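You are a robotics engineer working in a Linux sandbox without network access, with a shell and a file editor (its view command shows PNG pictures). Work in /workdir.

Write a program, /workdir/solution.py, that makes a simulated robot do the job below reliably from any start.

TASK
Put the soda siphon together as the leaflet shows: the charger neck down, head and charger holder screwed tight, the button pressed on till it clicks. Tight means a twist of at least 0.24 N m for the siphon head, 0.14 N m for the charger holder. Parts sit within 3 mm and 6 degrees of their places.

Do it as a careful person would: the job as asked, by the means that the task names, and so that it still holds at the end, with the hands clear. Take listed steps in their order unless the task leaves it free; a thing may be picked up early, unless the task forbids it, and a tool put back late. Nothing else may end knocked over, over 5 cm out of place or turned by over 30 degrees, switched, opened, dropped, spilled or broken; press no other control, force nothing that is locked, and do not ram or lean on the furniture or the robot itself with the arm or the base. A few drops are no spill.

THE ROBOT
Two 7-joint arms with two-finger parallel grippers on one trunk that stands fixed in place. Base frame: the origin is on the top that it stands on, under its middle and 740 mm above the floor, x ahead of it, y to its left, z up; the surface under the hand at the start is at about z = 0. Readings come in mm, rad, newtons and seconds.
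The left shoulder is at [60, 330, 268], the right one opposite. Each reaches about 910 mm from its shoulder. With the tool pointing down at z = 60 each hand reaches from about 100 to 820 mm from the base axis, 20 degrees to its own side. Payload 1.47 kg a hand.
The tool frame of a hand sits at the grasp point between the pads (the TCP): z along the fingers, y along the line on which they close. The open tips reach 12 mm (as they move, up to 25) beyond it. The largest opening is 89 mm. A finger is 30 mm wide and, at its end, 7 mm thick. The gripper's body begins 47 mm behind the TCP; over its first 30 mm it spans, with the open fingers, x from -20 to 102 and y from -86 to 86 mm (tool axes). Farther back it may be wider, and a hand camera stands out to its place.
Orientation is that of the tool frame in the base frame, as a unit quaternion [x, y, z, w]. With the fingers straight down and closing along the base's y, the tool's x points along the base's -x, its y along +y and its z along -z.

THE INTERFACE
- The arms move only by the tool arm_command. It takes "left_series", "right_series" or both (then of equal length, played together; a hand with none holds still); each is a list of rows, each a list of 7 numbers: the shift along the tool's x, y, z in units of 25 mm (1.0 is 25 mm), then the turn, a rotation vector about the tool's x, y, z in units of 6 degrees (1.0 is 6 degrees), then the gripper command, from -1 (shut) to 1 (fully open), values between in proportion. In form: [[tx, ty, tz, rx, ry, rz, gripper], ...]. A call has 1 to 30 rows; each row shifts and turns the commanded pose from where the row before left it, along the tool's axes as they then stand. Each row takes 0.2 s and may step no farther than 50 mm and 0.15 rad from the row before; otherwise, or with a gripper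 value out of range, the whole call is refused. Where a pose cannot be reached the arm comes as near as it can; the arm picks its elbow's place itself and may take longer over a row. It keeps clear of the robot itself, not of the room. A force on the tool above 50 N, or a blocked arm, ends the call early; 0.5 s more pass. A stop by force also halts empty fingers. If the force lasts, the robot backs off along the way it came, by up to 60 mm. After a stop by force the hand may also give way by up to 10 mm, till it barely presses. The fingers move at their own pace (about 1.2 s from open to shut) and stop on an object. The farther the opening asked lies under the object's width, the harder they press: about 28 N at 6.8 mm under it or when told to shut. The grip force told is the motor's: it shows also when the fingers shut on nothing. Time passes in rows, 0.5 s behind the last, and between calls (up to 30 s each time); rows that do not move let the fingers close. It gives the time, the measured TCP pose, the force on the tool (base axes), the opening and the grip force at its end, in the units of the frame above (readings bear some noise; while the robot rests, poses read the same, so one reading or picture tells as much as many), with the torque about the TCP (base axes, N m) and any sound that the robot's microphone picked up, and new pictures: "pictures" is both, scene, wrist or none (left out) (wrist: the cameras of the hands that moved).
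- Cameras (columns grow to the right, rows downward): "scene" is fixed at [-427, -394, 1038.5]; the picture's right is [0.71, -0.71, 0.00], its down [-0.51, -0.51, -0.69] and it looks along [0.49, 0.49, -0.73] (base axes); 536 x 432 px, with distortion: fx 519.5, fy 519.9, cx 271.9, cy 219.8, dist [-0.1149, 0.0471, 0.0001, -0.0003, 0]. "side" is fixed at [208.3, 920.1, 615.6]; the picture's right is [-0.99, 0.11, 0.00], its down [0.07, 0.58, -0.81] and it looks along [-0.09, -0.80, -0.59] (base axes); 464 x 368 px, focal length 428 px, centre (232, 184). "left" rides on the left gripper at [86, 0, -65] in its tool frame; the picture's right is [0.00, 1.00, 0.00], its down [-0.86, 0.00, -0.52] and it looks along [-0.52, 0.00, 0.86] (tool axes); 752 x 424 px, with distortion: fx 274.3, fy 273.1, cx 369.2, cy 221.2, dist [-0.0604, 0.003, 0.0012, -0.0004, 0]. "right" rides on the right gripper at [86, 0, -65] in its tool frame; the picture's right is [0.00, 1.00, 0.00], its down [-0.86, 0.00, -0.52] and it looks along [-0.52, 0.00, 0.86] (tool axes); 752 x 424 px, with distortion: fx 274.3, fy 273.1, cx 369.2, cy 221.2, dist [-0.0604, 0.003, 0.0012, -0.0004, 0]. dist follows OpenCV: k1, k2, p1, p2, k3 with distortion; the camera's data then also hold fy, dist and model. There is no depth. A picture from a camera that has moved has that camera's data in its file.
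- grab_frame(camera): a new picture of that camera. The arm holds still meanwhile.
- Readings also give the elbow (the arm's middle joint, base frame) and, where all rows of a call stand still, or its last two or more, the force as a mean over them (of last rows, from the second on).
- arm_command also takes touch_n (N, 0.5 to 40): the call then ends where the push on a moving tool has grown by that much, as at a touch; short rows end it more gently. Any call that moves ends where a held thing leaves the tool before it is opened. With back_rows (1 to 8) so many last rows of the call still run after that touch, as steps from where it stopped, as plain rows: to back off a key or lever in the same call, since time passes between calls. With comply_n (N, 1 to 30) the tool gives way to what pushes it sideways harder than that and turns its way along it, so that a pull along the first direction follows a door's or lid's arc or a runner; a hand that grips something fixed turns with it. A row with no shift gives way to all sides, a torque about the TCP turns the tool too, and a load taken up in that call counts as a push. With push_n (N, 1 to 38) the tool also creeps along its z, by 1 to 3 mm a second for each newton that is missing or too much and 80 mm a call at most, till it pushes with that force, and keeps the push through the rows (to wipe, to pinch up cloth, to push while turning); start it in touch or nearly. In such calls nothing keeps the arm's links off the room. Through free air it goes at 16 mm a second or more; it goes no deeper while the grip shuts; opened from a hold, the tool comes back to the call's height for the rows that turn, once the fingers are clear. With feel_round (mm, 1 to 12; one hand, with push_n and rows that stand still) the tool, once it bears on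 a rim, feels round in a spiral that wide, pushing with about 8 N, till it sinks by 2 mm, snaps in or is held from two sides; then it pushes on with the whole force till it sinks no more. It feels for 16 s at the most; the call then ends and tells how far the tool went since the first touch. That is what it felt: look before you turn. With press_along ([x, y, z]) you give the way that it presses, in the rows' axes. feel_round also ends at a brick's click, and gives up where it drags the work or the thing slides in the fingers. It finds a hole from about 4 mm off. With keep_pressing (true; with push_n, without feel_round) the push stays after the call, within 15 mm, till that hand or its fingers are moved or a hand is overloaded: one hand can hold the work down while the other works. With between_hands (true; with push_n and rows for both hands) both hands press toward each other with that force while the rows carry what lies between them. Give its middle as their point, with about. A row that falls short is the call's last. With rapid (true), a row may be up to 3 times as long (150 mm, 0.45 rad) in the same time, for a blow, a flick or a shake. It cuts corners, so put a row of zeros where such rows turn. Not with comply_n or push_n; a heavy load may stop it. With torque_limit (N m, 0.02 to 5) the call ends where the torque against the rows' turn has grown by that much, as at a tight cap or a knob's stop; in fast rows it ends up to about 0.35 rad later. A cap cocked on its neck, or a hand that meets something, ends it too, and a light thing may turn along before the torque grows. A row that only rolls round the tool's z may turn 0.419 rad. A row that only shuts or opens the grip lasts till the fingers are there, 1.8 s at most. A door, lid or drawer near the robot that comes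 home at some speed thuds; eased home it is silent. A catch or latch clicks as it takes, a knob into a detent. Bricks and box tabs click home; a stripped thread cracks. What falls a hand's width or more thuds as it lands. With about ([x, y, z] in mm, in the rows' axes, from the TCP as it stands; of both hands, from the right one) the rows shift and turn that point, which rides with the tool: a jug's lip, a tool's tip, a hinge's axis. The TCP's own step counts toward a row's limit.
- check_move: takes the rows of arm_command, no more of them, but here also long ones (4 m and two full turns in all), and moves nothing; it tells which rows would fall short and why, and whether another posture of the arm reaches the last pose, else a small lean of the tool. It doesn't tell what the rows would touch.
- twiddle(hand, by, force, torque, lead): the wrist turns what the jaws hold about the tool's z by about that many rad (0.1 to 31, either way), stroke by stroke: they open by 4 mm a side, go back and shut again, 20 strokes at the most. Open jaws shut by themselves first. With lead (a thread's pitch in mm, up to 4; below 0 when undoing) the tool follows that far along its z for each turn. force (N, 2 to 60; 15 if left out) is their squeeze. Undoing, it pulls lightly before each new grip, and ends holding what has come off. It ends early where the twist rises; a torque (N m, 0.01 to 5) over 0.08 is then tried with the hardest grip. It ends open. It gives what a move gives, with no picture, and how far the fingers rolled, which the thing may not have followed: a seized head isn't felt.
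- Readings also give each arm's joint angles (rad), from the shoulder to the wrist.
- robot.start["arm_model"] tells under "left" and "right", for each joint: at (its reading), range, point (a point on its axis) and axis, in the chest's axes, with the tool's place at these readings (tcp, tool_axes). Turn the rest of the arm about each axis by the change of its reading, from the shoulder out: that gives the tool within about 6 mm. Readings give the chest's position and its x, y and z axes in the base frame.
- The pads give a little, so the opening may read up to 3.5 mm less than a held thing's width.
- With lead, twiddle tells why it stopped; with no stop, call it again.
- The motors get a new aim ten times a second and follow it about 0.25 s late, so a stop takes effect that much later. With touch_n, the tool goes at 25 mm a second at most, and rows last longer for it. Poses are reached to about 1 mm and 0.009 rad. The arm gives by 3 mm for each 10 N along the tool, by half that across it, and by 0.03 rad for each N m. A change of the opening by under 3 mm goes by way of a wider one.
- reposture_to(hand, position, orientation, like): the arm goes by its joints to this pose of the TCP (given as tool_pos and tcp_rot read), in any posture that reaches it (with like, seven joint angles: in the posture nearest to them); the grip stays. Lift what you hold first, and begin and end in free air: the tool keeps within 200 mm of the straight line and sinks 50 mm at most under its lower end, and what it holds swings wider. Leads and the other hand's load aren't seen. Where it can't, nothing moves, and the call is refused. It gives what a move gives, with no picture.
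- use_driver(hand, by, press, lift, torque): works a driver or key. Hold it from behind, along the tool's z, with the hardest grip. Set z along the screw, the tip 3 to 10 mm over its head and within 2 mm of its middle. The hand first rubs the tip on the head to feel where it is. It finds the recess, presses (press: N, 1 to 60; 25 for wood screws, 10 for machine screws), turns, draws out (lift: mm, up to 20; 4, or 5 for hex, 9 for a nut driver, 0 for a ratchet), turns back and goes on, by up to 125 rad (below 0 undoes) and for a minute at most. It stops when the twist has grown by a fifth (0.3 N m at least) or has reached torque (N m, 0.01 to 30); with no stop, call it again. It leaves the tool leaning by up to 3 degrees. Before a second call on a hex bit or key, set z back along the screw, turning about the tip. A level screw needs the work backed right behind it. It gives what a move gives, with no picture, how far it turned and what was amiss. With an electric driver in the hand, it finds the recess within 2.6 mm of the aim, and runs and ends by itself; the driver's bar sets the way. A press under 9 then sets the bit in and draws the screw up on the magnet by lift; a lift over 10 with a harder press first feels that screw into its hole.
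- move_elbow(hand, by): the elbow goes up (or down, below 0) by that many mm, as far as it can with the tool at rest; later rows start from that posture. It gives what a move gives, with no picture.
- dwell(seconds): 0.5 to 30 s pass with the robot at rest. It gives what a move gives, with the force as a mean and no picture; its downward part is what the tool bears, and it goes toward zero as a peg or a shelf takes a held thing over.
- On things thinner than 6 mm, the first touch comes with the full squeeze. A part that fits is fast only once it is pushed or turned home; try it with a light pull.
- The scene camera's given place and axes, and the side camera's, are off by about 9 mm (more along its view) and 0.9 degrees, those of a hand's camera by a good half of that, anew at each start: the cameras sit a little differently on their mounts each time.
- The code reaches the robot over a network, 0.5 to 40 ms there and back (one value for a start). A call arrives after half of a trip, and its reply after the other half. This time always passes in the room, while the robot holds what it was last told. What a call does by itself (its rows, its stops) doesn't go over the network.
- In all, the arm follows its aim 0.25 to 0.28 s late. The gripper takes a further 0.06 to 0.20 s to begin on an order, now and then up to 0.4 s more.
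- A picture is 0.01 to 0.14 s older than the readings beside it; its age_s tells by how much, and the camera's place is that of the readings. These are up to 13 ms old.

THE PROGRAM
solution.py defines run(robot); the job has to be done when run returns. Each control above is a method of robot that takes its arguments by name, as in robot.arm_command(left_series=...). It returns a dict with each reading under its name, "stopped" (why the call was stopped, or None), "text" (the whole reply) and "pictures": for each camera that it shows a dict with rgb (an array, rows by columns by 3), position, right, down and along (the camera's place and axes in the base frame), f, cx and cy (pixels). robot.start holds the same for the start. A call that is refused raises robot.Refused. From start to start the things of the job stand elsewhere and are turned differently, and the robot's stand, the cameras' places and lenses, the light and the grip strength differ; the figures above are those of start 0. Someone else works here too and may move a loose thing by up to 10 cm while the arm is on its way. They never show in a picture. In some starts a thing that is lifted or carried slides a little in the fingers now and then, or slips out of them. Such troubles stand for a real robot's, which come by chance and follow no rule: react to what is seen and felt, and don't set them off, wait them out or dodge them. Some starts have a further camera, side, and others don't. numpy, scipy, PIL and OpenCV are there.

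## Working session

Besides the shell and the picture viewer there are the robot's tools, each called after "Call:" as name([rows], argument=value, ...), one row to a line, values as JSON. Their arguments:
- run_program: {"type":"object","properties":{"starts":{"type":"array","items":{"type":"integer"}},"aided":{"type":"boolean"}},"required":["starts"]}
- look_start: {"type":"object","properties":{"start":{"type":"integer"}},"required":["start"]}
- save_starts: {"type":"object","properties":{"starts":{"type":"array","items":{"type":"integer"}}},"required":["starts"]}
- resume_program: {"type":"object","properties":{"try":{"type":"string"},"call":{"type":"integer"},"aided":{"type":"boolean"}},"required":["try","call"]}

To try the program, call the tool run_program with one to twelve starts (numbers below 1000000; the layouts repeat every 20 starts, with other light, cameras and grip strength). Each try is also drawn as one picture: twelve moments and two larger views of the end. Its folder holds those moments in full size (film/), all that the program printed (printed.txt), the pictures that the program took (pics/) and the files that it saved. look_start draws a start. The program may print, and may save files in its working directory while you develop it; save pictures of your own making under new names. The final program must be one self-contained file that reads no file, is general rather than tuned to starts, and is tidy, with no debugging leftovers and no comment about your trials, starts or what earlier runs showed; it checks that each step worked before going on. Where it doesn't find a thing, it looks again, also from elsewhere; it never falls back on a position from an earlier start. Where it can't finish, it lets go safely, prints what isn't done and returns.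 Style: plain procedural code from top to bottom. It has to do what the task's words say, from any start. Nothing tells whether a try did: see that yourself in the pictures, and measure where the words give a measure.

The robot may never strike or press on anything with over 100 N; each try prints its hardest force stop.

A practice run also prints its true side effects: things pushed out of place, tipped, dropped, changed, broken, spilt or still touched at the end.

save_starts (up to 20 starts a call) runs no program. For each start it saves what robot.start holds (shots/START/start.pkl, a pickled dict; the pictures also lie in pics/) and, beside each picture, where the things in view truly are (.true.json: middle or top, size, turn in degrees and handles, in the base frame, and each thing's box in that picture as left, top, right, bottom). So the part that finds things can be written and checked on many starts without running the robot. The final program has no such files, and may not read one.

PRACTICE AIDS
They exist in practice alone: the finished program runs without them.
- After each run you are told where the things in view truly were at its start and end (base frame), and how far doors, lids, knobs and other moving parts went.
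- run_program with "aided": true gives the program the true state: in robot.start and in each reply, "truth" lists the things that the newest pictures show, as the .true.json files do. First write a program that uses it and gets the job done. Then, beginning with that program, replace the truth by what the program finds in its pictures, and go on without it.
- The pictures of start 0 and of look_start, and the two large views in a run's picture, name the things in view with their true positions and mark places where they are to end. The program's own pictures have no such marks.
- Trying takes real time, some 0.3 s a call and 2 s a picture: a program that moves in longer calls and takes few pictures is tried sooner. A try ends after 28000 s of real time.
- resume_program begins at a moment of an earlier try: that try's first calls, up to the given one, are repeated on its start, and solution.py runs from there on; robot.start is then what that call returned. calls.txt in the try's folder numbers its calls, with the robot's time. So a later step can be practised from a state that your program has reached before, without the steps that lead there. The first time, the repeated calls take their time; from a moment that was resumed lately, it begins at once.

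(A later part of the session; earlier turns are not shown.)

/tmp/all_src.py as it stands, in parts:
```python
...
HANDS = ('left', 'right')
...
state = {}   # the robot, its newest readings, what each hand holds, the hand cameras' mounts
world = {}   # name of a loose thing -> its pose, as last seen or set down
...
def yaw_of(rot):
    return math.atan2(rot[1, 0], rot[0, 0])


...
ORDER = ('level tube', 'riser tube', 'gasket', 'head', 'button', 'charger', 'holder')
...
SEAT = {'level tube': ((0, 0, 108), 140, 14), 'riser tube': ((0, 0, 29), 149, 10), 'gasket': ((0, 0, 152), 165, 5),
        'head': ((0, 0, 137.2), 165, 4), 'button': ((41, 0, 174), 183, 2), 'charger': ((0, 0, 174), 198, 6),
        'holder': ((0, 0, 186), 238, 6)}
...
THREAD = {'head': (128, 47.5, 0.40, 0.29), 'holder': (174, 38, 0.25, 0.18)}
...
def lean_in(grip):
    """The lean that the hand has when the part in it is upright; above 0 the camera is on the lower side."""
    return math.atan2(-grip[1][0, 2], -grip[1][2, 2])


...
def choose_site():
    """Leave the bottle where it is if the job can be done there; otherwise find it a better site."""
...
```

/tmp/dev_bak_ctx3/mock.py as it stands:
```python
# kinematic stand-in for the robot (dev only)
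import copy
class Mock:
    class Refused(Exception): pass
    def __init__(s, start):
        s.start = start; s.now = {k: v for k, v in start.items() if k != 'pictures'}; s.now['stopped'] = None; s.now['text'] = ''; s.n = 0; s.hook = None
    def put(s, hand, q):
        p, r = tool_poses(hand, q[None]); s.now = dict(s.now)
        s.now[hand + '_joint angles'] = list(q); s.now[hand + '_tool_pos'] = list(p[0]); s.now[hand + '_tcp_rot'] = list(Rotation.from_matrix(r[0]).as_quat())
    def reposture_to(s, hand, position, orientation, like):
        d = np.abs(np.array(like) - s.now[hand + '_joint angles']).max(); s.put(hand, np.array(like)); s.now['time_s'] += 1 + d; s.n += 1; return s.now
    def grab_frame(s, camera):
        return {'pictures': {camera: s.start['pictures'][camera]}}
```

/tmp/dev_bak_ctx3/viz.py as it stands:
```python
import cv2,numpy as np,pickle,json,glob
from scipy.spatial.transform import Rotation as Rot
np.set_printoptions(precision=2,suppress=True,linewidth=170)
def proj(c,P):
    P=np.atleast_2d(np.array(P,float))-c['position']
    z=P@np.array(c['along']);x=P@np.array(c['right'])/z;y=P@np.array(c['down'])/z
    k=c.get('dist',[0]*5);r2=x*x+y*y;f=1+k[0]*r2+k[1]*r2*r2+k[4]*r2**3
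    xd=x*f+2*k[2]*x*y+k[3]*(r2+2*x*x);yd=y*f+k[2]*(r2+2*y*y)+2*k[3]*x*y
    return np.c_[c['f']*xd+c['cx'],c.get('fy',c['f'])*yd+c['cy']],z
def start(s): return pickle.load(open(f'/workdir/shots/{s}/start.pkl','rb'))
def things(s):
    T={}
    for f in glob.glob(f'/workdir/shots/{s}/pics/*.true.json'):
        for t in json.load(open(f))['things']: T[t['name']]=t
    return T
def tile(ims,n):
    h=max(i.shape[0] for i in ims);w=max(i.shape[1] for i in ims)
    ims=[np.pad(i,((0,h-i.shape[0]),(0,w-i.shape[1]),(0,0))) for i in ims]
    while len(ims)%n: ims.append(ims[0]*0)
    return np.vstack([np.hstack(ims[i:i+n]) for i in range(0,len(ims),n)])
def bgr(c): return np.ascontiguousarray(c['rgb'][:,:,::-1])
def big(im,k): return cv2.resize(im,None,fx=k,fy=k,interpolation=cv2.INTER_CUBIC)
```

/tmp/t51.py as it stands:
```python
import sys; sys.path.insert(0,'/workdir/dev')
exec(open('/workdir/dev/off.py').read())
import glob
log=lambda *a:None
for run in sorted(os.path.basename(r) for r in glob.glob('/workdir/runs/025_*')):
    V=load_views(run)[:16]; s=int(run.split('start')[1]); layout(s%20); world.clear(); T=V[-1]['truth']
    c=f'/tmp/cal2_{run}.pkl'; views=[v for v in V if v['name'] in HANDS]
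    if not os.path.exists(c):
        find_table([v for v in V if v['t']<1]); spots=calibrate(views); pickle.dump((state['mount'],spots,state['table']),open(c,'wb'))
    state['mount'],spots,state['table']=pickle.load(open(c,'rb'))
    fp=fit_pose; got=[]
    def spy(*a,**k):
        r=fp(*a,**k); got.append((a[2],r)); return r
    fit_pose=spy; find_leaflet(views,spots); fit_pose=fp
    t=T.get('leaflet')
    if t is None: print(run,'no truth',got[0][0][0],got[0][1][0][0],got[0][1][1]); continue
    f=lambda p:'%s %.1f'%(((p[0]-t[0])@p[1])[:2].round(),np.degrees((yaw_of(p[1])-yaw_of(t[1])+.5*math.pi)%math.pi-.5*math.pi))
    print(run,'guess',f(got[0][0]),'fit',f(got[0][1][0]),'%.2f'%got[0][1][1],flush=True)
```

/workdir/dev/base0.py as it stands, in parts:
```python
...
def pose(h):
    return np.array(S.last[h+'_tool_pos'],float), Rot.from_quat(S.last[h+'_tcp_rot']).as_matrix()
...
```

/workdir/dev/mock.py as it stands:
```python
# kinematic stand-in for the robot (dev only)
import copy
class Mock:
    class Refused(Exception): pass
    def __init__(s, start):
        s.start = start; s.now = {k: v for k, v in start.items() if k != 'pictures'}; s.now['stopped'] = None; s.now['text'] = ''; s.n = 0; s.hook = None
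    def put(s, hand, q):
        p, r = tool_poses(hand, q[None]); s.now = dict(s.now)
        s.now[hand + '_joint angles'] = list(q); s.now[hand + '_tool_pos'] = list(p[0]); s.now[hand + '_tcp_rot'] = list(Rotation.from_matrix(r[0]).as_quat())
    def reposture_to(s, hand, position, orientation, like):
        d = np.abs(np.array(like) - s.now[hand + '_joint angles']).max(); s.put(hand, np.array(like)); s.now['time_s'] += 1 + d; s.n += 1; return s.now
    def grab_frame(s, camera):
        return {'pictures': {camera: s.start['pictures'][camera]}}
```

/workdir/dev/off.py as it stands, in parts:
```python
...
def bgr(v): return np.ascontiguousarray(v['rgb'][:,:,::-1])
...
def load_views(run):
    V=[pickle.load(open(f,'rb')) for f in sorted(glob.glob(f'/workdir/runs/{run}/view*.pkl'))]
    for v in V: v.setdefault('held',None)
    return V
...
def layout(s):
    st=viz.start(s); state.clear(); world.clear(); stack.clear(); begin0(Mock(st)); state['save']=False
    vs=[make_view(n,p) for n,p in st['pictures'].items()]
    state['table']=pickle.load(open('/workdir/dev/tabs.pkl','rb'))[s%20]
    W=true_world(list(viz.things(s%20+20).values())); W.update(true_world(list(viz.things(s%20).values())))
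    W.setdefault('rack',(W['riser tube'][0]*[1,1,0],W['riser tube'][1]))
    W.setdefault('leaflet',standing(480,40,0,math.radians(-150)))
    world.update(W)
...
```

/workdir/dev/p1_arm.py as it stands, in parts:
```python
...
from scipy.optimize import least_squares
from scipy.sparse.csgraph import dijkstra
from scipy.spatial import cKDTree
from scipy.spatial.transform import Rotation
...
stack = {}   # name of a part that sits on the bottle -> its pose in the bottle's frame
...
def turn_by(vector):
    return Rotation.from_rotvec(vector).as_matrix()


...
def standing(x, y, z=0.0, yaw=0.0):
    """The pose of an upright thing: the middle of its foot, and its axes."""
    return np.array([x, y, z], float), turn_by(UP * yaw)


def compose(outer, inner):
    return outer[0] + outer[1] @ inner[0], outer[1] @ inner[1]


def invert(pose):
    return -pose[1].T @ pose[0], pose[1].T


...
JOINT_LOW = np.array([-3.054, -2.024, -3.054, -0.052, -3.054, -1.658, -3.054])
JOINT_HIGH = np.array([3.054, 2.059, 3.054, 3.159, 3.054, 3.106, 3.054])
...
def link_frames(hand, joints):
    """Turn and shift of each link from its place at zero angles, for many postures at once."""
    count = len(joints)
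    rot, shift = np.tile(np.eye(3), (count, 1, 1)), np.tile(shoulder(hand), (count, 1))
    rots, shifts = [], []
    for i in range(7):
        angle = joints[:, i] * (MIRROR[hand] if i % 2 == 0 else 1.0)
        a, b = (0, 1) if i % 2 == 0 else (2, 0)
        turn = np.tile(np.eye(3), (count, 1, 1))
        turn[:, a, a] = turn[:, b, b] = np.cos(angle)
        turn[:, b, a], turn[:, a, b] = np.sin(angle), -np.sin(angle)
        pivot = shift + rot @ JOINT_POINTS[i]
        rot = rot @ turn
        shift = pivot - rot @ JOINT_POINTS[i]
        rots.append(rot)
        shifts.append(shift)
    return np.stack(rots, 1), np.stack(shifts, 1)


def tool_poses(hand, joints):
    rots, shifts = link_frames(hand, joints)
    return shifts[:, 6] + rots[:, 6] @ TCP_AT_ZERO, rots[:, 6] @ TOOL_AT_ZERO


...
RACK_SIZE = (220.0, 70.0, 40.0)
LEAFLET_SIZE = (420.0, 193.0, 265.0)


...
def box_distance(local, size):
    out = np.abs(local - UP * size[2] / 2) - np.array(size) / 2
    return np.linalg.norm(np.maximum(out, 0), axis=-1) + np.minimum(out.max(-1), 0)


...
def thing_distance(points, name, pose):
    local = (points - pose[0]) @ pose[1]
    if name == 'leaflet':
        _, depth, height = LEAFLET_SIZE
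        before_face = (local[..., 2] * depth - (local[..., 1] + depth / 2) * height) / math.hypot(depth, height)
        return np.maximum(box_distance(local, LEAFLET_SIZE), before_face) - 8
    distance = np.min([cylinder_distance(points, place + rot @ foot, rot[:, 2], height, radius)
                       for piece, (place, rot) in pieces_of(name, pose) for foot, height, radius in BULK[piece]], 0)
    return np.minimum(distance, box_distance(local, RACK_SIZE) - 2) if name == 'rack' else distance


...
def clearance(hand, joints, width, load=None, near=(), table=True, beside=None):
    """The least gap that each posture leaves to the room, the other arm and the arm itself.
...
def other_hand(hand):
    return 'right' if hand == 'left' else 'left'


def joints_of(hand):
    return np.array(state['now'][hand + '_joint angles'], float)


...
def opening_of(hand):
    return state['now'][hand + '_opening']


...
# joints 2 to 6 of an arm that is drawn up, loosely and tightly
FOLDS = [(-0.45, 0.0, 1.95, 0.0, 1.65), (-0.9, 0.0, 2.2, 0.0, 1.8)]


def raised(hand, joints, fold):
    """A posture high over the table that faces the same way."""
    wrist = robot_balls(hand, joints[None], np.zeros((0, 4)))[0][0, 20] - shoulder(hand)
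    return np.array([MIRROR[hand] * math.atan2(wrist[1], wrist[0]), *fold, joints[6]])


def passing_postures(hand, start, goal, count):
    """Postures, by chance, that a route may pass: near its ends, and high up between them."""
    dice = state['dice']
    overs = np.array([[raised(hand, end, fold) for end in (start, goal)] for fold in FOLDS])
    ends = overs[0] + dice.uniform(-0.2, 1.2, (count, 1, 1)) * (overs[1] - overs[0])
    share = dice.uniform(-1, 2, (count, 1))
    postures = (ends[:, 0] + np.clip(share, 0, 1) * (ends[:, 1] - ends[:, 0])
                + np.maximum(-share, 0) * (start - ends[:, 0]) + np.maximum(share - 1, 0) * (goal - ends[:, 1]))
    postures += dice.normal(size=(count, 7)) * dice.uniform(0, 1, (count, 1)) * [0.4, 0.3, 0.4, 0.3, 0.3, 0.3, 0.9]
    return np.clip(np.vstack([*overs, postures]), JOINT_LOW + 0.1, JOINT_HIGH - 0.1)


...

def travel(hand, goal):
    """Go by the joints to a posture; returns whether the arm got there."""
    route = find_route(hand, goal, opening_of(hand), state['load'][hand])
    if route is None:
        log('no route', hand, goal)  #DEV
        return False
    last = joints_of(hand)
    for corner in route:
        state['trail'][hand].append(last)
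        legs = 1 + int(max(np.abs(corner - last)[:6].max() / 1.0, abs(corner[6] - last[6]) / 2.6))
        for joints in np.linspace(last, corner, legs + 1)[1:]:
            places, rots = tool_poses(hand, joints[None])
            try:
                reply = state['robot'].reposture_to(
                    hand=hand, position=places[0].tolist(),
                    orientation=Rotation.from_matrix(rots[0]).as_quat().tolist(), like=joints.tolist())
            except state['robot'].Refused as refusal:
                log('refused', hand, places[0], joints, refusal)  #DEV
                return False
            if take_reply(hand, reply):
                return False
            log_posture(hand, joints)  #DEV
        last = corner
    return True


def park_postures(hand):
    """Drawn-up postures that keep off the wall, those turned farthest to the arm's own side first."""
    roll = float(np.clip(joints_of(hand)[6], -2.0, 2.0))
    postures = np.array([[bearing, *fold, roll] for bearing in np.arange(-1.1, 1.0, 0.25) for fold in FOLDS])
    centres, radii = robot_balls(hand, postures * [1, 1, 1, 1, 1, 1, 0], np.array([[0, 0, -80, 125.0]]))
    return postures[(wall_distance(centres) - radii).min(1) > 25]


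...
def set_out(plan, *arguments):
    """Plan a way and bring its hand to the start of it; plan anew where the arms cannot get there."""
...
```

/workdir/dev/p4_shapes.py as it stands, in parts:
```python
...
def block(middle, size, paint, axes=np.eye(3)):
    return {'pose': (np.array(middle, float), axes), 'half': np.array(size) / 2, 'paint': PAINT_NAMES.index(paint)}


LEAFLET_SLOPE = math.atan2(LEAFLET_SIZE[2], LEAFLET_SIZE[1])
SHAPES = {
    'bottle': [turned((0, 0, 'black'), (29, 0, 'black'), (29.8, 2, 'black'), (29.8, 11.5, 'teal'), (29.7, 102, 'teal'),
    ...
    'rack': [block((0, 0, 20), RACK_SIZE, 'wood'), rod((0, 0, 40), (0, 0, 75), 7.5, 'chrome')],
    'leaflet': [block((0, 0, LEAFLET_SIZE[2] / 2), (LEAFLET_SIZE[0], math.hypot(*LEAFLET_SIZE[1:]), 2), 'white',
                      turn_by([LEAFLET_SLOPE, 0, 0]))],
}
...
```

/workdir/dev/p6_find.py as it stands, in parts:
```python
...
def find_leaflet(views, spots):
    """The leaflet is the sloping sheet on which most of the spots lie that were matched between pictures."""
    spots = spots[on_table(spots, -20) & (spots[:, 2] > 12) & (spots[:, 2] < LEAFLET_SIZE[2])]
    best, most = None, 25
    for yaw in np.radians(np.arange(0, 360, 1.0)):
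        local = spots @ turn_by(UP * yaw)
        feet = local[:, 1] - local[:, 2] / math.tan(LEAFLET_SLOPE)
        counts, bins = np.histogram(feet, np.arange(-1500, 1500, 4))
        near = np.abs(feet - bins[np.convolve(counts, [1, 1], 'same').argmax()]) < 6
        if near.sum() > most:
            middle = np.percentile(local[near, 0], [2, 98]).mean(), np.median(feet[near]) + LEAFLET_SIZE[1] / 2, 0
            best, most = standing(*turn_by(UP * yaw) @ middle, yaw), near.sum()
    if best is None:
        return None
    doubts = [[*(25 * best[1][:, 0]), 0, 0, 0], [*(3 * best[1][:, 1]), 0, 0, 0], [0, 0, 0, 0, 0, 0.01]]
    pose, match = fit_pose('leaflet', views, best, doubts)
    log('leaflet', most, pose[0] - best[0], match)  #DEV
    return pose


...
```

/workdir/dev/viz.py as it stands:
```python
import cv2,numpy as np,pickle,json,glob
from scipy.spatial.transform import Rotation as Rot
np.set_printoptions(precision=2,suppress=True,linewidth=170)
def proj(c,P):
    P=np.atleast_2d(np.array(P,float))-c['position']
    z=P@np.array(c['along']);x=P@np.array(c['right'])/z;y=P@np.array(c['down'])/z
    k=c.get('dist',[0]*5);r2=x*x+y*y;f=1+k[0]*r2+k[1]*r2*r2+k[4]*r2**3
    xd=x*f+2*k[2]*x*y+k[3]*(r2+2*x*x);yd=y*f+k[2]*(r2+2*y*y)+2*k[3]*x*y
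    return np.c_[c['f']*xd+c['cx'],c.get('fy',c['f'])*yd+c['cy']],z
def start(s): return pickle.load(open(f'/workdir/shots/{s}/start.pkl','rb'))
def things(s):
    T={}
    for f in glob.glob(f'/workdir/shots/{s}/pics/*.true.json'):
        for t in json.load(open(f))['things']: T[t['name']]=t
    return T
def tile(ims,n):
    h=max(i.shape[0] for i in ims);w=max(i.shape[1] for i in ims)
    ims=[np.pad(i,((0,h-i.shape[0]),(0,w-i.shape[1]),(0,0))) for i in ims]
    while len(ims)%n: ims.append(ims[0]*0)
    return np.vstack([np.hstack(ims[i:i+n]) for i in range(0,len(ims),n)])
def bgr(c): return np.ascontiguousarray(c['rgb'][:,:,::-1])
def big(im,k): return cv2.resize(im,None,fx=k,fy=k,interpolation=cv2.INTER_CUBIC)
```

View /workdir/v/a.png

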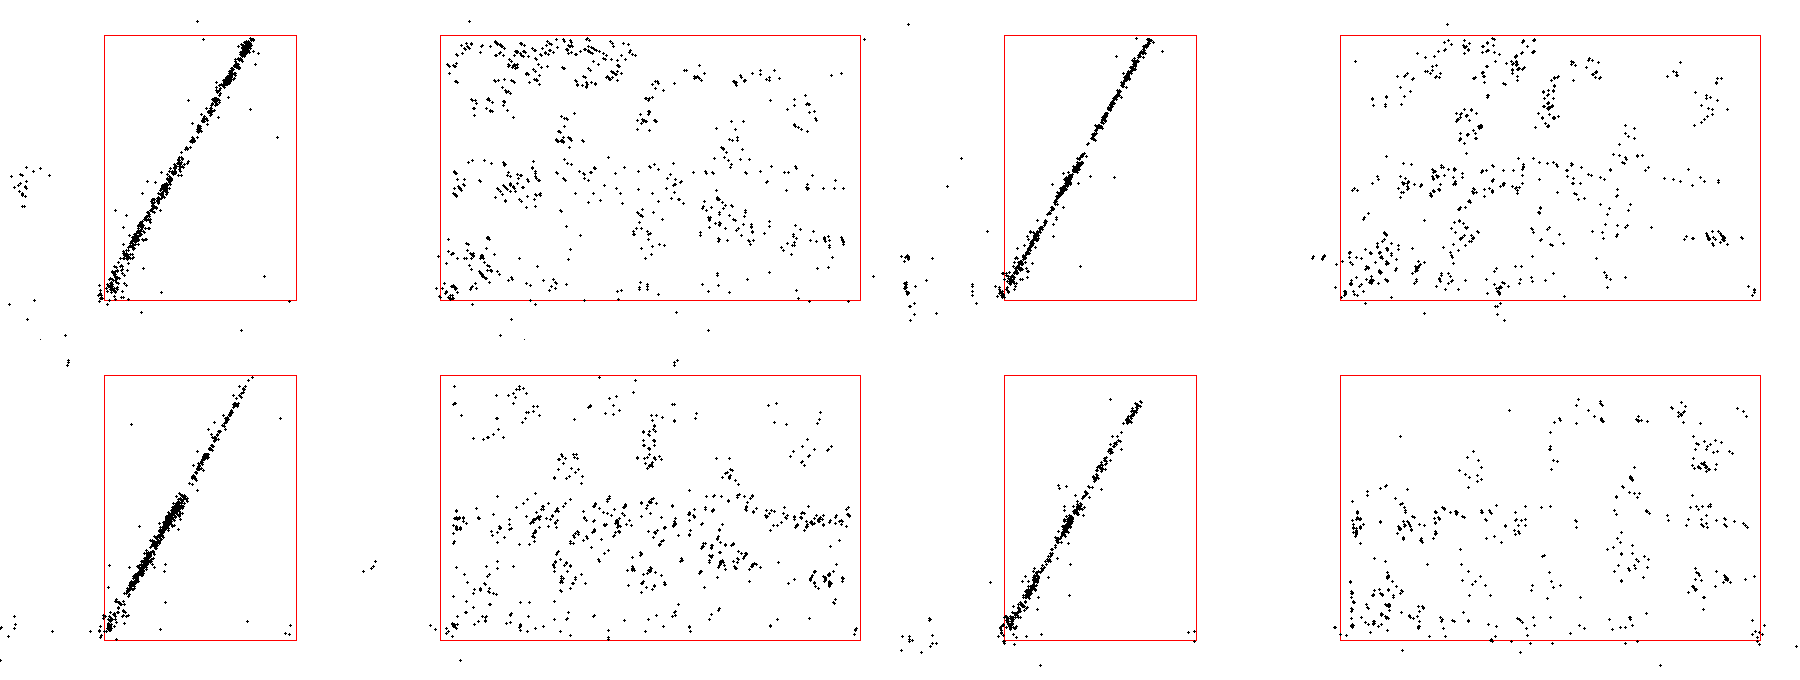

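```bash
cd /workdir; cat > /tmp/t53.py <<'E'
import sys; sys.path.insert(0,'/workdir/dev')
exec(open('/workdir/dev/off.py').read())
import glob
for run in sorted(os.path.basename(r) for r in glob.glob('/workdir/runs/025_*')):
    V=load_views(run)[:16]; s=int(run.split('start')[1]); T=V[-1]['truth']
    mount,spots,table=pickle.load(open(f'/tmp/cal2_{run}.pkl','rb'))
    t=T['leaflet']; L=(spots-t[0])@t[1]
    L=L[(np.abs(L[:,0])<210)&(np.abs(L[:,1]+94-L[:,2]*.57)<15)&(L[:,2]>15)]
    f=least_squares(lambda p:L[:,1]-p[0]-p[1]*L[:,2]-p[2]*L[:,0],[-94,.57,0],loss='cauchy').x
    print(run,len(L),f,np.degrees(math.atan2(1,f[1])),np.percentile(L[:,0],[1,99]),L[:,2].max())
V=load_views('025_start29'); cv2.imwrite('/workdir/v/a.png',np.hstack([cv2.resize(bgr(v),(int(v['size'][1]*600/v['size'][0]),600)) for v in V if v['name'] not in HANDS]))
E
python /tmp/t53.py
```

```text
025_start20 879 [-99.69   0.58  -0.  ] 60.007245085440736 [-197.89  191.86] 261.3085503507114
025_start21 869 [-99.77   0.58  -0.01] 59.7955049388308 [-185.19  184.57] 255.66756967514857
025_start22 750 [-99.96   0.58  -0.01] 60.07625883980938 [-198.39  192.31] 263.8827095356075
025_start23 908 [-99.11   0.57   0.  ] 60.25573004559219 [-195.82  192.96] 262.3036314720812
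025_start24 626 [-98.43   0.58  -0.01] 60.0652408874626 [-192.55  192.51] 246.19441118149922
025_start25 564 [-98.98   0.58  -0.  ] 59.73756067970538 [-198.07  194.17] 238.73179750540066
025_start26 905 [-98.65   0.57   0.01] 60.200613331063124 [-199.37  179.98] 264.19309488556377
025_start28 980 [-99.4    0.57   0.01] 60.16222623342248 [-198.46  191.96] 261.662729540359
025_start29 883 [-99.64   0.57  -0.  ] 60.273015764544866 [-199.12  174.23] 260.42403127873115
025_start30 1199 [-99.78   0.58   0.  ] 59.96746007594086 [-196.39  190.58] 259.79105478225756
025_start32 1237 [-98.74   0.57  -0.  ] 60.15127420589799 [-197.6   191.54] 262.7936843124389
025_start39 651 [-100.19    0.58    0.  ] 59.97256101406071 [-197.71  189.28] 262.840783439119
```

View /workdir/v/a.png

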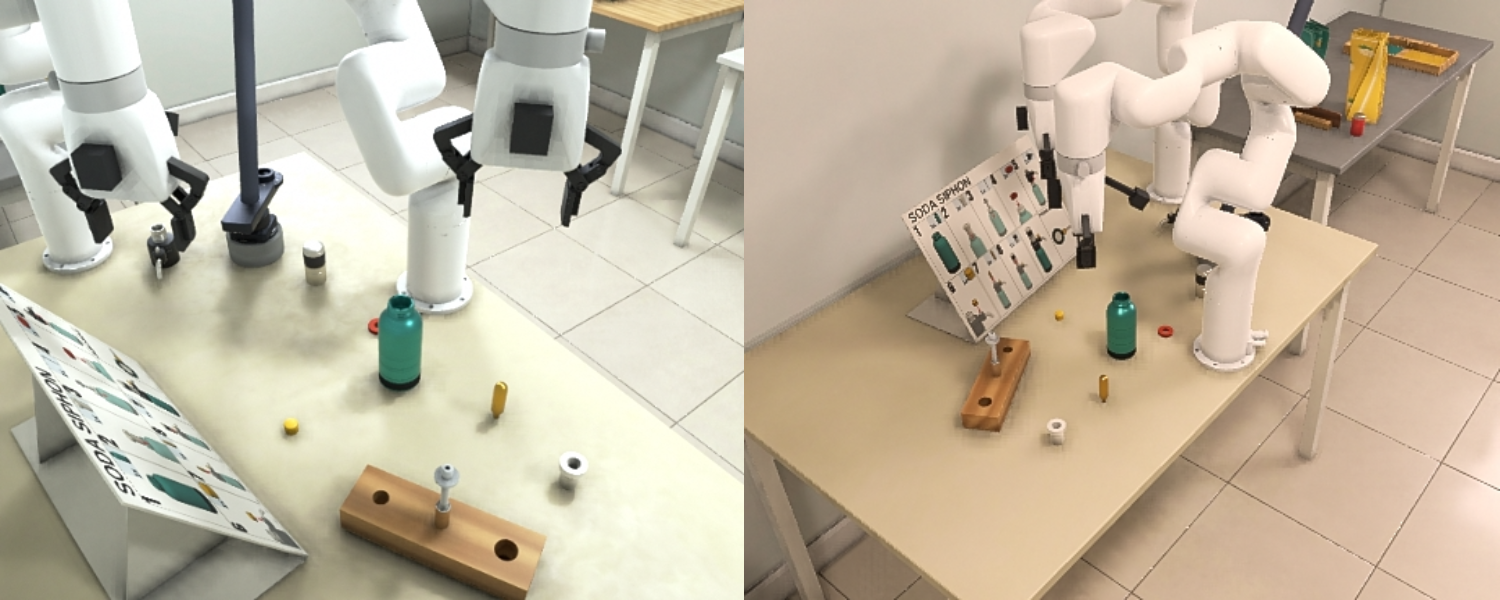

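```bash
cd /workdir; python - <<'E'
def sub(p,a,b):
    s=open(p).read(); assert s.count(a)==1,(p,a,s.count(a)); open(p,'w').write(s.replace(a,b))
sub('dev/p1_arm.py','''LEAFLET_SIZE = (420.0, 193.0, 265.0)
''','''LEAFLET_SIZE = (420.0, 198.0, 265.0)
LEAFLET_SLOPE = math.radians(60)
''')
sub('dev/p1_arm.py','''        _, depth, height = LEAFLET_SIZE
        before_face = (local[..., 2] * depth - (local[..., 1] + depth / 2) * height) / math.hypot(depth, height)
        return np.maximum(box_distance(local, LEAFLET_SIZE), before_face) - 8
''','''        before_face = local[..., 2] * math.cos(LEAFLET_SLOPE) - (local[..., 1] + LEAFLET_SIZE[1] / 2) * math.sin(LEAFLET_SLOPE)
        return np.maximum(box_distance(local, LEAFLET_SIZE), before_face) - 4
''')
sub('dev/p4_shapes.py','''LEAFLET_SLOPE = math.atan2(LEAFLET_SIZE[2], LEAFLET_SIZE[1])
''','')
sub('dev/p4_shapes.py','''[block((0, 0, LEAFLET_SIZE[2] / 2), (LEAFLET_SIZE[0], math.hypot(*LEAFLET_SIZE[1:]), 2), 'white',
                      turn_by([LEAFLET_SLOPE, 0, 0]))],''','''[block((0, -20.5, 134), (420, 299, 2), 'white', turn_by([LEAFLET_SLOPE, 0, 0]))],''')
sub('dev/p6_find.py','''    doubts = [[*(25 * best[1][:, 0]), 0, 0, 0], [*(3 * best[1][:, 1]), 0, 0, 0], [0, 0, 0, 0, 0, 0.01]]''','''    doubts = [[*(15 * best[1][:, 0]), 0, 0, 0], [*(2 * best[1][:, 1]), 0, 0, 0], [0, 0, 0, 0, 0, 0.01]]''')
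sub('dev/p6_find.py','''    log('leaflet', most, pose[0] - best[0], match)  #DEV
    return pose
''','''    log('leaflet', most, pose[0] - best[0], match)  #DEV
    return pose if match > 0.25 else best
''')
E
python /tmp/t51.py
```

```text
025_start20 guess [-9. -0.] -0.0 fit [ 0. -2.] -0.1 0.64
025_start21 guess [ 1. -0.] -1.0 fit [-0. -1.] -0.2 0.69
025_start22 guess [-9. -1.] -0.0 fit [ 0. -1.] -0.2 0.71
025_start23 guess [-3. -1.] 0.0 fit [ 0. -1.] 0.3 0.68
025_start24 guess [ 7. -0.] 0.0 fit [-0. -1.] -0.4 0.75
025_start25 guess [-9.  1.] 0.0 fit [ 1. -1.] -0.2 0.65
025_start26 guess [-12.   0.] 1.0 fit [-0. -1.] 0.5 0.67
025_start28 guess [-5. -1.] 1.0 fit [-1. -1.] 0.5 0.66
025_start29 guess [-11.  -1.] 0.0 fit [-1. -0.] -0.1 0.67
025_start30 guess [-5. -1.] 0.0 fit [-1. -2.] 0.1 0.74
025_start32 guess [-7. -0.] -1.0 fit [ 0. -0.] -0.2 0.72
025_start39 guess [-8. -1.] 0.0 fit [ 1. -2.] 0.1 0.64
```

```bash
cd /workdir; grep -vE "found|calibration" runs/025_start22/printed.txt | sed -n '1,400p' | grep -E "plan_fetching head|no route|Trouble|site" | head -24 | cut -c1-220; python - <<'E'
import sys; sys.path.insert(0,'/workdir/dev')
exec(open('/workdir/dev/off.py').read())
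for s in (2,11,13,15,19):
    layout(s); print(s,{k:(v[0][:2].round().tolist()) for k,v in world.items()},'head yaw %.2f'%yaw_of(world['head'][1]), state['table'][0].round(), round(np.degrees(yaw_of(state['table'][1]))))
V=load_views('025_start22'); cv2.imwrite('/workdir/v/a.png',np.hstack([cv2.resize(bgr(v),(int(v['size'][1]*600/v['size'][0]),600)) for v in V if v['name'] not in HANDS]))
E
```

```text
[66] site None 21.135304795232873 [('level tube', ('left', 15)), ('riser tube', ('left', 35)), ('gasket', ('right', 19)), ('head', ('right', 20)), ('right', 21), ('button', ('right', 21)), ('charger', ('left', 36)), ('ho
[244] plan_fetching head right rating 20 [ 2.29 -0.47  0.23  2.83 -0.21  0.74  1.57] tool z [ 0.11  0.22 -0.97]
[248] no route right [ 2.29 -0.47  0.23  2.83 -0.21  0.74  1.57]
[248] plan_fetching head right rating 20 [ 2.29 -0.47  0.23  2.83 -0.21  0.74 -1.57] tool z [ 0.11  0.22 -0.97]
[248] no route right [ 2.29 -0.47  0.23  2.83 -0.21  0.74 -1.57]
[248] plan_fetching head right rating 18 [ 1.75 -0.64  0.84  2.82  0.32  0.76 -1.97] tool z [ 0.11  0.22 -0.97]
[248] no route right [ 1.75 -0.64  0.84  2.82  0.32  0.76 -1.97]
[248] plan_fetching head right rating 18 [ 1.75 -0.64  0.84  2.82  0.32  0.76  1.18] tool z [ 0.11  0.22 -0.97]
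[248] no route right [ 1.75 -0.64  0.84  2.82  0.32  0.76  1.18]
[248] plan_fetching head right rating 15 [ 2.31 -0.44  0.38  2.83 -0.49  0.79 -1.22] tool z [ 0.22  0.42 -0.88]
[248] no route right [ 2.31 -0.44  0.38  2.83 -0.49  0.79 -1.22]
[248] plan_fetching head right rating 15 [ 2.31 -0.44  0.38  2.83 -0.49  0.79  1.92] tool z [ 0.22  0.42 -0.88]
[248] no route right [ 2.31 -0.44  0.38  2.83 -0.49  0.79  1.92]
[248] plan_fetching head right rating 13 [ 2.36 -0.19  0.3   2.59 -0.5   0.98 -0.89] tool z [ 0.35  0.32 -0.88]
[248] no route right [ 2.36 -0.19  0.3   2.59 -0.5   0.98 -0.89]
[248] plan_fetching head right rating 13 [ 2.36 -0.19  0.3   2.59 -0.5   0.98  2.25] tool z [ 0.35  0.32 -0.88]
[248] no route right [ 2.36 -0.19  0.3   2.59 -0.5   0.98  2.25]
[248] plan_fetching head right rating 20 [ 2.29 -0.47  0.23  2.83 -0.21  0.74  1.57] tool z [ 0.11  0.22 -0.97]
[248] no route right [ 2.29 -0.47  0.23  2.83 -0.21  0.74  1.57]
[248] plan_fetching head right rating 20 [ 2.29 -0.47  0.23  2.83 -0.21  0.74 -1.57] tool z [ 0.11  0.22 -0.97]
[248] no route right [ 2.29 -0.47  0.23  2.83 -0.21  0.74 -1.57]
[248] plan_fetching head right rating 18 [ 1.75 -0.64  0.84  2.82  0.32  0.76 -1.97] tool z [ 0.11  0.22 -0.97]
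[248] no route right [ 1.75 -0.64  0.84  2.82  0.32  0.76 -1.97]
[248] plan_fetching head right rating 18 [ 1.75 -0.64  0.84  2.82  0.32  0.76  1.18] tool z [ 0.11  0.22 -0.97]
2 {'bottle': [228.0, 177.0], 'level tube': [172.0, 333.0], 'riser tube': [374.0, 468.0], 'gasket': [91.0, 88.0], 'charger': [444.0, 305.0], 'head': [-117.0, -50.0], 'button': [135.0, 219.0], 'holder': [-121.0, 245.0], 'rack': [374.0, 468.0], 'leaflet': [467.0, 40.0]} head yaw -1.36 [301. 134.   0.] -45
11 {'bottle': [229.0, 256.0], 'level tube': [311.0, 612.0], 'riser tube': [542.0, 464.0], 'gasket': [124.0, 85.0], 'charger': [153.0, 466.0], 'head': [-85.0, -45.0], 'button': [310.0, 348.0], 'holder': [125.0, 244.0], 'leaflet': [549.0, 116.0], 'rack': [542.0, 464.0]} head yaw -0.99 [350. 208.   0.] -44
13 {'bottle': [249.0, 425.0], 'level tube': [280.0, 286.0], 'riser tube': [471.0, 448.0], 'gasket': [153.0, -25.0], 'charger': [545.0, 580.0], 'head': [-106.0, 110.0], 'button': [118.0, 78.0], 'holder': [131.0, 178.0], 'leaflet': [477.0, 4.0], 'rack': [471.0, 448.0]} head yaw 2.15 [354. 138.   0.] -45
15 {'bottle': [331.0, 156.0], 'level tube': [294.0, 284.0], 'riser tube': [311.0, 471.0], 'gasket': [229.0, -26.0], 'charger': [250.0, 204.0], 'head': [-72.0, -153.0], 'button': [228.0, 324.0], 'holder': [175.0, 111.0], 'rack': [311.0, 471.0], 'leaflet': [518.0, 59.0]} head yaw 1.34 [369. 135.   0.] -46
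19 {'bottle': [103.0, 232.0], 'level tube': [241.0, 501.0], 'riser tube': [455.0, 434.0], 'gasket': [175.0, 151.0], 'charger': [493.0, 276.0], 'head': [135.0, -48.0], 'button': [295.0, 280.0], 'holder': [-135.0, 71.0], 'rack': [455.0, 434.0], 'leaflet': [480.0, 40.0]} head yaw 0.44 [355. 133.   0.] -44
```

View /workdir/v/a.png

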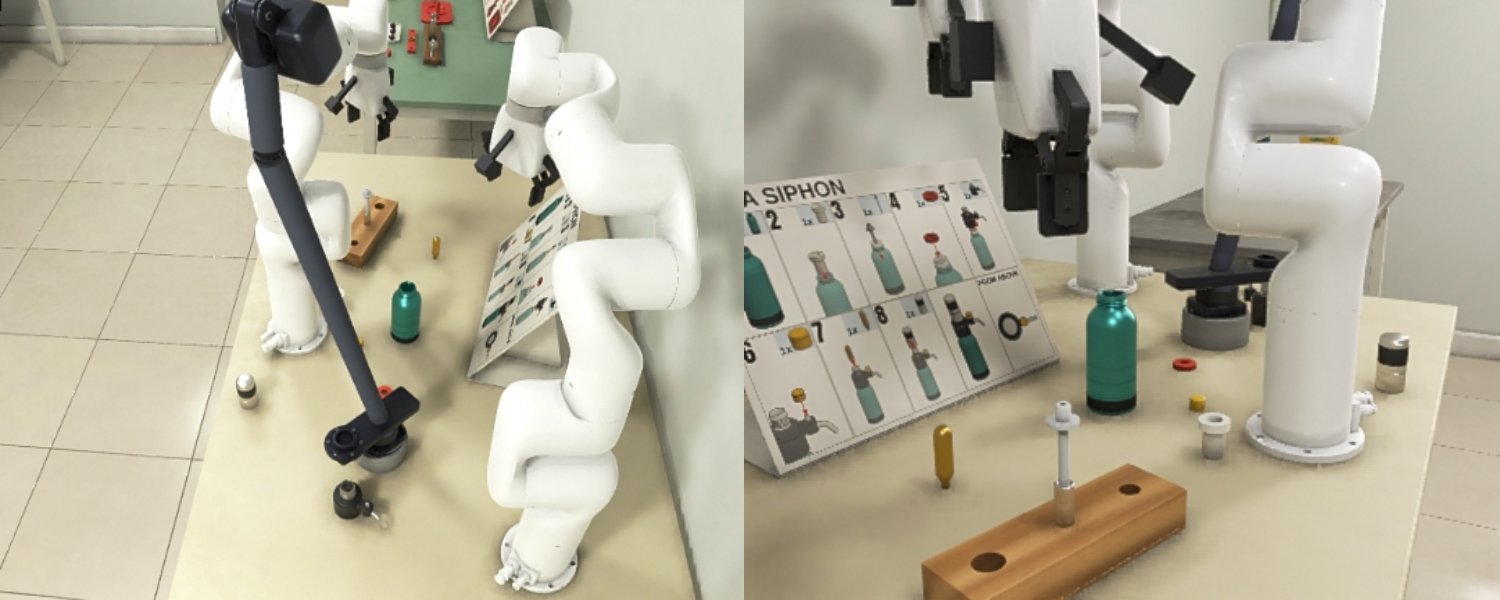

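```bash
cd /workdir; mkdir -p dev/old6; cp dev/p*.py dev/old6/; cat > /tmp/ed.py <<'E'
def sub(p,a,b,n=1):
    p='/workdir/dev/'+p; s=open(p).read(); assert s.count(a)==n,(p,a,s.count(a)); open(p,'w').write(s.replace(a,b))
def between(p,a,b,new):
    p='/workdir/dev/'+p; s=open(p).read(); assert s.count(a)==1,(p,a,s.count(a)); i=s.index(a); j=s.index(b,i+1) if b else len(s); open(p,'w').write(s[:i]+new+s[j:])
E
python - <<'E'
exec(open('/tmp/ed.py').read())
between('p1_arm.py','def passing_postures(','def travel(','''def passing_postures(hand, start, goal, count, scatter):
    """Postures, by chance, that a route may pass: near its ends, and high up between them."""
    dice = state['dice']
    overs = np.array([[raised(hand, end, fold) for end in (start, goal)] for fold in FOLDS])
    ends = overs[0] + dice.uniform(-0.2, 1.2, (count, 1, 1)) * (overs[1] - overs[0])
    share = dice.uniform(-1, 2, (count, 1))
    postures = (ends[:, 0] + np.clip(share, 0, 1) * (ends[:, 1] - ends[:, 0])
                + np.maximum(-share, 0) * (start - ends[:, 0]) + np.maximum(share - 1, 0) * (goal - ends[:, 1]))
    postures += scatter * dice.normal(size=(count, 7)) * dice.uniform(0, 1, (count, 1)) * [0.4, 0.3, 0.4, 0.3, 0.3, 0.3, 0.9]
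    return np.clip(postures, JOINT_LOW + 0.1, JOINT_HIGH - 0.1)


def advance(starts, targets, clear):
    """Which share of the way from each start to its target is clear."""
    starts, ways = np.broadcast_arrays(starts, targets - starts)
    counts = 1 + (np.abs(ways * JOINT_SWEEP).max(1) / 0.04).astype(int)
    done, alive = np.zeros(len(ways), int), np.arange(len(ways))
    while len(alive):
        shares = np.minimum((done[alive, None] + np.arange(1, 7)) / counts[alive, None], 1)
        postures = starts[alive, None] + shares[..., None] * ways[alive, None]
        passed = np.cumprod(clear(postures.reshape(-1, 7)).reshape(shares.shape), 1)
        done[alive] += passed.sum(1)
        alive = alive[passed.all(1) & (done[alive] < counts[alive])]
    return np.minimum(done / counts, 1)


def grow(tree, targets, clear):
    """Add to a tree of routes one toward each target. Returns the new routes, and which of them reach their targets."""
    tips = np.array([route[-1] for route in tree])
    nearest = np.linalg.norm((targets[:, None] - tips) * JOINT_SWEEP, axis=2).argmin(1)
    shares = advance(tips[nearest], targets, clear)
    stops = tips[nearest] + np.where(shares < 1, 0.8 * shares, 1)[:, None] * (targets - tips[nearest])
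    routes = [tree[k] + [stop] for k, stop in zip(nearest, stops)]
    tree += [route for route, share in zip(routes, shares) if share > 0]
    return routes, shares == 1


def route_length(route):
    return np.linalg.norm(np.diff(route, axis=0) * JOINT_SWEEP, axis=1).sum()


def shortened(route, clear):
    """A route with its corners cut where that is clear."""
    stops = np.vstack([np.linspace(a, b, 3, endpoint=False) for a, b in zip(route, route[1:])] + [route[-1]])
    kept = [0]
    while kept[-1] < len(stops) - 1:
        reached = np.flatnonzero(advance(stops[kept[-1]], stops[kept[-1] + 1:], clear) == 1)
        kept.append(kept[-1] + 1 + max(reached, default=0))
    return list(stops[kept])


def find_route(hand, goal, width, load):
    """Postures to pass on the way to a goal posture, or None. Routes are grown from both ends till two meet."""
    ends = np.array([joints_of(hand), goal])
    end_places, end_gaps = tool_poses(hand, ends)[0], clearance(hand, ends, width, load)

    def clear(postures):
        """A route keeps 22 mm clear, but near its ends it need be no clearer than they are."""
        far = np.linalg.norm(tool_poses(hand, postures)[0][:, None] - end_places, axis=2)
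        return clearance(hand, postures, width, load) >= np.minimum((end_gaps - 1.5 + 0.12 * far).min(1), 22)

    if end_gaps[1] < 1:
        return None
    if advance(ends[0], ends[1:], clear)[0] == 1:
        return [goal]
    trees = [[ends[0]]], [[ends[1]]]
    for attempt in range(80):
        side = attempt % 2
        targets = passing_postures(hand, *ends, 24, min(0.7 + 0.15 * attempt, 2.5))
        outward = grow(trees[side], np.vstack([targets, *state['trail'][hand][-8:] * (attempt < 6)]), clear)[0]
        inward, met = grow(trees[1 - side], np.array([route[-1] for route in outward]), clear)
        if met.any():
            route = min((outward[k] + inward[k][-2::-1] for k in np.flatnonzero(met)), key=route_length)
            return shortened(shortened(route if side else route[::-1], clear)[::-1], clear)[1:]
    return None


''')
sub('p1_arm.py','''FOLDS = [(-0.45, 0.0, 1.95, 0.0, 1.65), (-0.9, 0.0, 2.2, 0.0, 1.8)]
''','''FOLDS = [(-0.45, 0.0, 1.95, 0.0, 1.65), (-0.9, 0.0, 2.2, 0.0, 1.8)]
JOINT_SWEEP = np.array([1, 1, 1, 1, 0.7, 0.7, 0.35])   # how much room a turn of each joint sweeps
''')
sub('p1_arm.py','from scipy.sparse.csgraph import dijkstra\n','')
E
cat > /tmp/t54.py <<'E'
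import sys; sys.path.insert(0,'/workdir/dev')
exec(open('/workdir/dev/off.py').read())
log=lambda *a:None
fr=find_route; stats=[]
def find_route(hand,goal,w,l):
    t=time.time(); r=fr(hand,goal,w,l); stats.append('%s/%.1f/%.0fs'%(len(r),route_length([joints_of(hand)]+r),time.time()-t) if r else 'NONE %.0fs'%(time.time()-t)); return r
in_reach=lambda *a:True
set_fingers=lambda h,w:state['now'].__setitem__(h+'_opening',w)
def go(h,q): state['robot'].now=state['now']; state['robot'].put(h,q); state['now']=state['robot'].now
rp=Mock.reposture_to
def rp2(s,**k): s.now=dict(state['now'],stopped=None,text=''); return rp(s,**k)
Mock.reposture_to=rp2
for s in map(int,sys.argv[1:]):
    layout(s); state['now']=dict(state['robot'].now); state['now']['text']=''
    for h in HANDS: go(h,park_postures(h)[0])
    t0=time.time(); choose_site(); print('== layout',s,'site',state['site'],'%.0fs'%(time.time()-t0),flush=True)
    for name in (['bottle'] if state['site'] is not None else [])+list(ORDER):
        stats.clear(); t0=time.time()
        try:
            way=set_out(plan_fetching,name); state['tried'].clear(); h=way['hand']
            grip=compose(invert(way['path'][-1]),world.pop(name)); state['load'][h]=name,grip; state['now'][h+'_opening']=way['part']
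            txt='%s r%.0f lean %.2f'%(h[0],way['rating'],lean_in(grip))
            w2=set_out(plan_placing,name,h,grip); state['tried'].clear(); state['load'][h]=None
            go(h,w2['postures'][1]+0)
            if name=='bottle': world[name]=standing(*state['site']); state['site']=None
            else: stack[name]=standing(*SEAT[name][0])
            go(h,w2['postures'][0])
            if name in THREAD:
                w3=set_out(plan_screwing,name); state['tried'].clear(); txt+=' screw %s r%.0f'%(w3['hand'][0],w3['rating'])
                if w3['hold']:
                    w4=set_out(plan_hold,other_hand(w3['hand']),w3['postures'][1]); state['tried'].clear(); txt+=' hold'
                state['tight'].append(name)
        except Trouble as e:
            txt='TROUBLE'; world.pop(name,None); stack[name]=standing(*SEAT[name][0]); state['load']=dict.fromkeys(HANDS)
        print('  ',name,txt,' '.join(stats),'%.0fs'%(time.time()-t0),flush=True)
E
(python /tmp/t54.py 2 13 > /tmp/o1 2>&1 &  python /tmp/t54.py 11 15 >/tmp/o2 2>&1; wait); cat /tmp/o1 /tmp/o2
```

```text
== layout 2 site None 8s
   level tube l r15 lean 0.50 1/1.7/0s 2/0.9/1s 2s
   riser tube l r35 lean -0.00 1/1.3/0s 1/1.9/0s 1s
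   gasket r r22 lean -0.00 1/2.0/0s 1/2.0/0s 2/0.8/1s 2s
   head r r19 lean 0.25 screw r r22 hold 3/2.9/2s 3/3.2/1s 2/1.0/1s NONE 13s NONE 16s 3/1.9/3s 38s
   button r r17 lean 0.50 3/2.1/1s 4/2.5/1s 4/2.8/1s 5s
   charger l r36 lean -0.00 1/1.5/0s 1/1.6/0s 1/2.0/0s 1s
   holder l r25 lean 0.25 screw r r21 hold 2/2.1/1s 2/2.1/4s 1/1.9/0s 1/1.5/0s 2/1.6/1s 9s
== layout 13 site None 7s
   level tube l r19 lean -0.00 1/2.5/0s 1/1.8/0s 1s
   riser tube l r35 lean -0.00 1/1.6/0s 1/1.5/0s 1s
   gasket l r33 lean -0.00 1/2.5/0s 1/2.5/0s 1s
   head l r31 lean -0.00 screw l r25 hold 3/3.8/1s 2/3.7/1s 1/1.2/0s 1/2.5/0s 4s
   button l r27 lean 0.25 1/2.3/0s 1/3.0/0s 1/1.9/0s 2s
   charger l r36 lean -0.00 1/1.6/0s 1/1.8/0s 1s
   holder l r17 lean 0.25 screw l r25 hold 2/1.9/1s 2/1.8/1s 1/1.5/0s 1/2.3/0s 4s
== layout 11 site None 29s
   level tube l r27 lean -0.00 1/1.0/0s 1/1.8/0s 1s
   riser tube l r29 lean -0.00 1/1.9/0s 1/1.7/0s 1s
   gasket l r21 lean -0.00 1/2.1/0s 1/1.0/0s 1s
   head l r-8 lean -1.05 screw l r17 hold 3/4.3/1s 4/3.6/1s 2/2.4/1s 1/2.3/0s 152s
   button l r22 lean -0.00 1/2.1/0s 2/1.7/1s 2/1.0/1s 2s
   charger l r16 lean 0.25 1/1.3/0s 2/1.7/1s 2s
   holder l r10 lean 0.50 screw l r20 hold 2/1.4/1s 2/1.4/1s 2/1.6/1s 1/2.1/0s 4s
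== layout 15 site None 7s
   level tube r r36 lean -0.00 1/2.3/0s 2/0.8/1s 2s
   riser tube l r35 lean -0.00 1/1.7/0s 1/1.3/0s 2/1.7/1s 2s
   gasket l r36 lean -0.00 1/1.4/0s 2/1.1/1s 2s
   head TROUBLE 4/1.6/3s NONE 12s NONE 12s NONE 11s NONE 12s NONE 14s NONE 12s NONE 13s NONE 11s 101s
   button r r24 lean 0.25 4/2.8/2s 1/2.8/0s 2/1.8/0s 3s
   charger r r11 lean 0.50 2/2.5/1s 2/2.6/0s 2s
   holder r r36 lean -0.00 screw r r27 hold 2/1.7/1s 2/1.5/1s 1/2.0/0s 1/1.8/0s 2s
```

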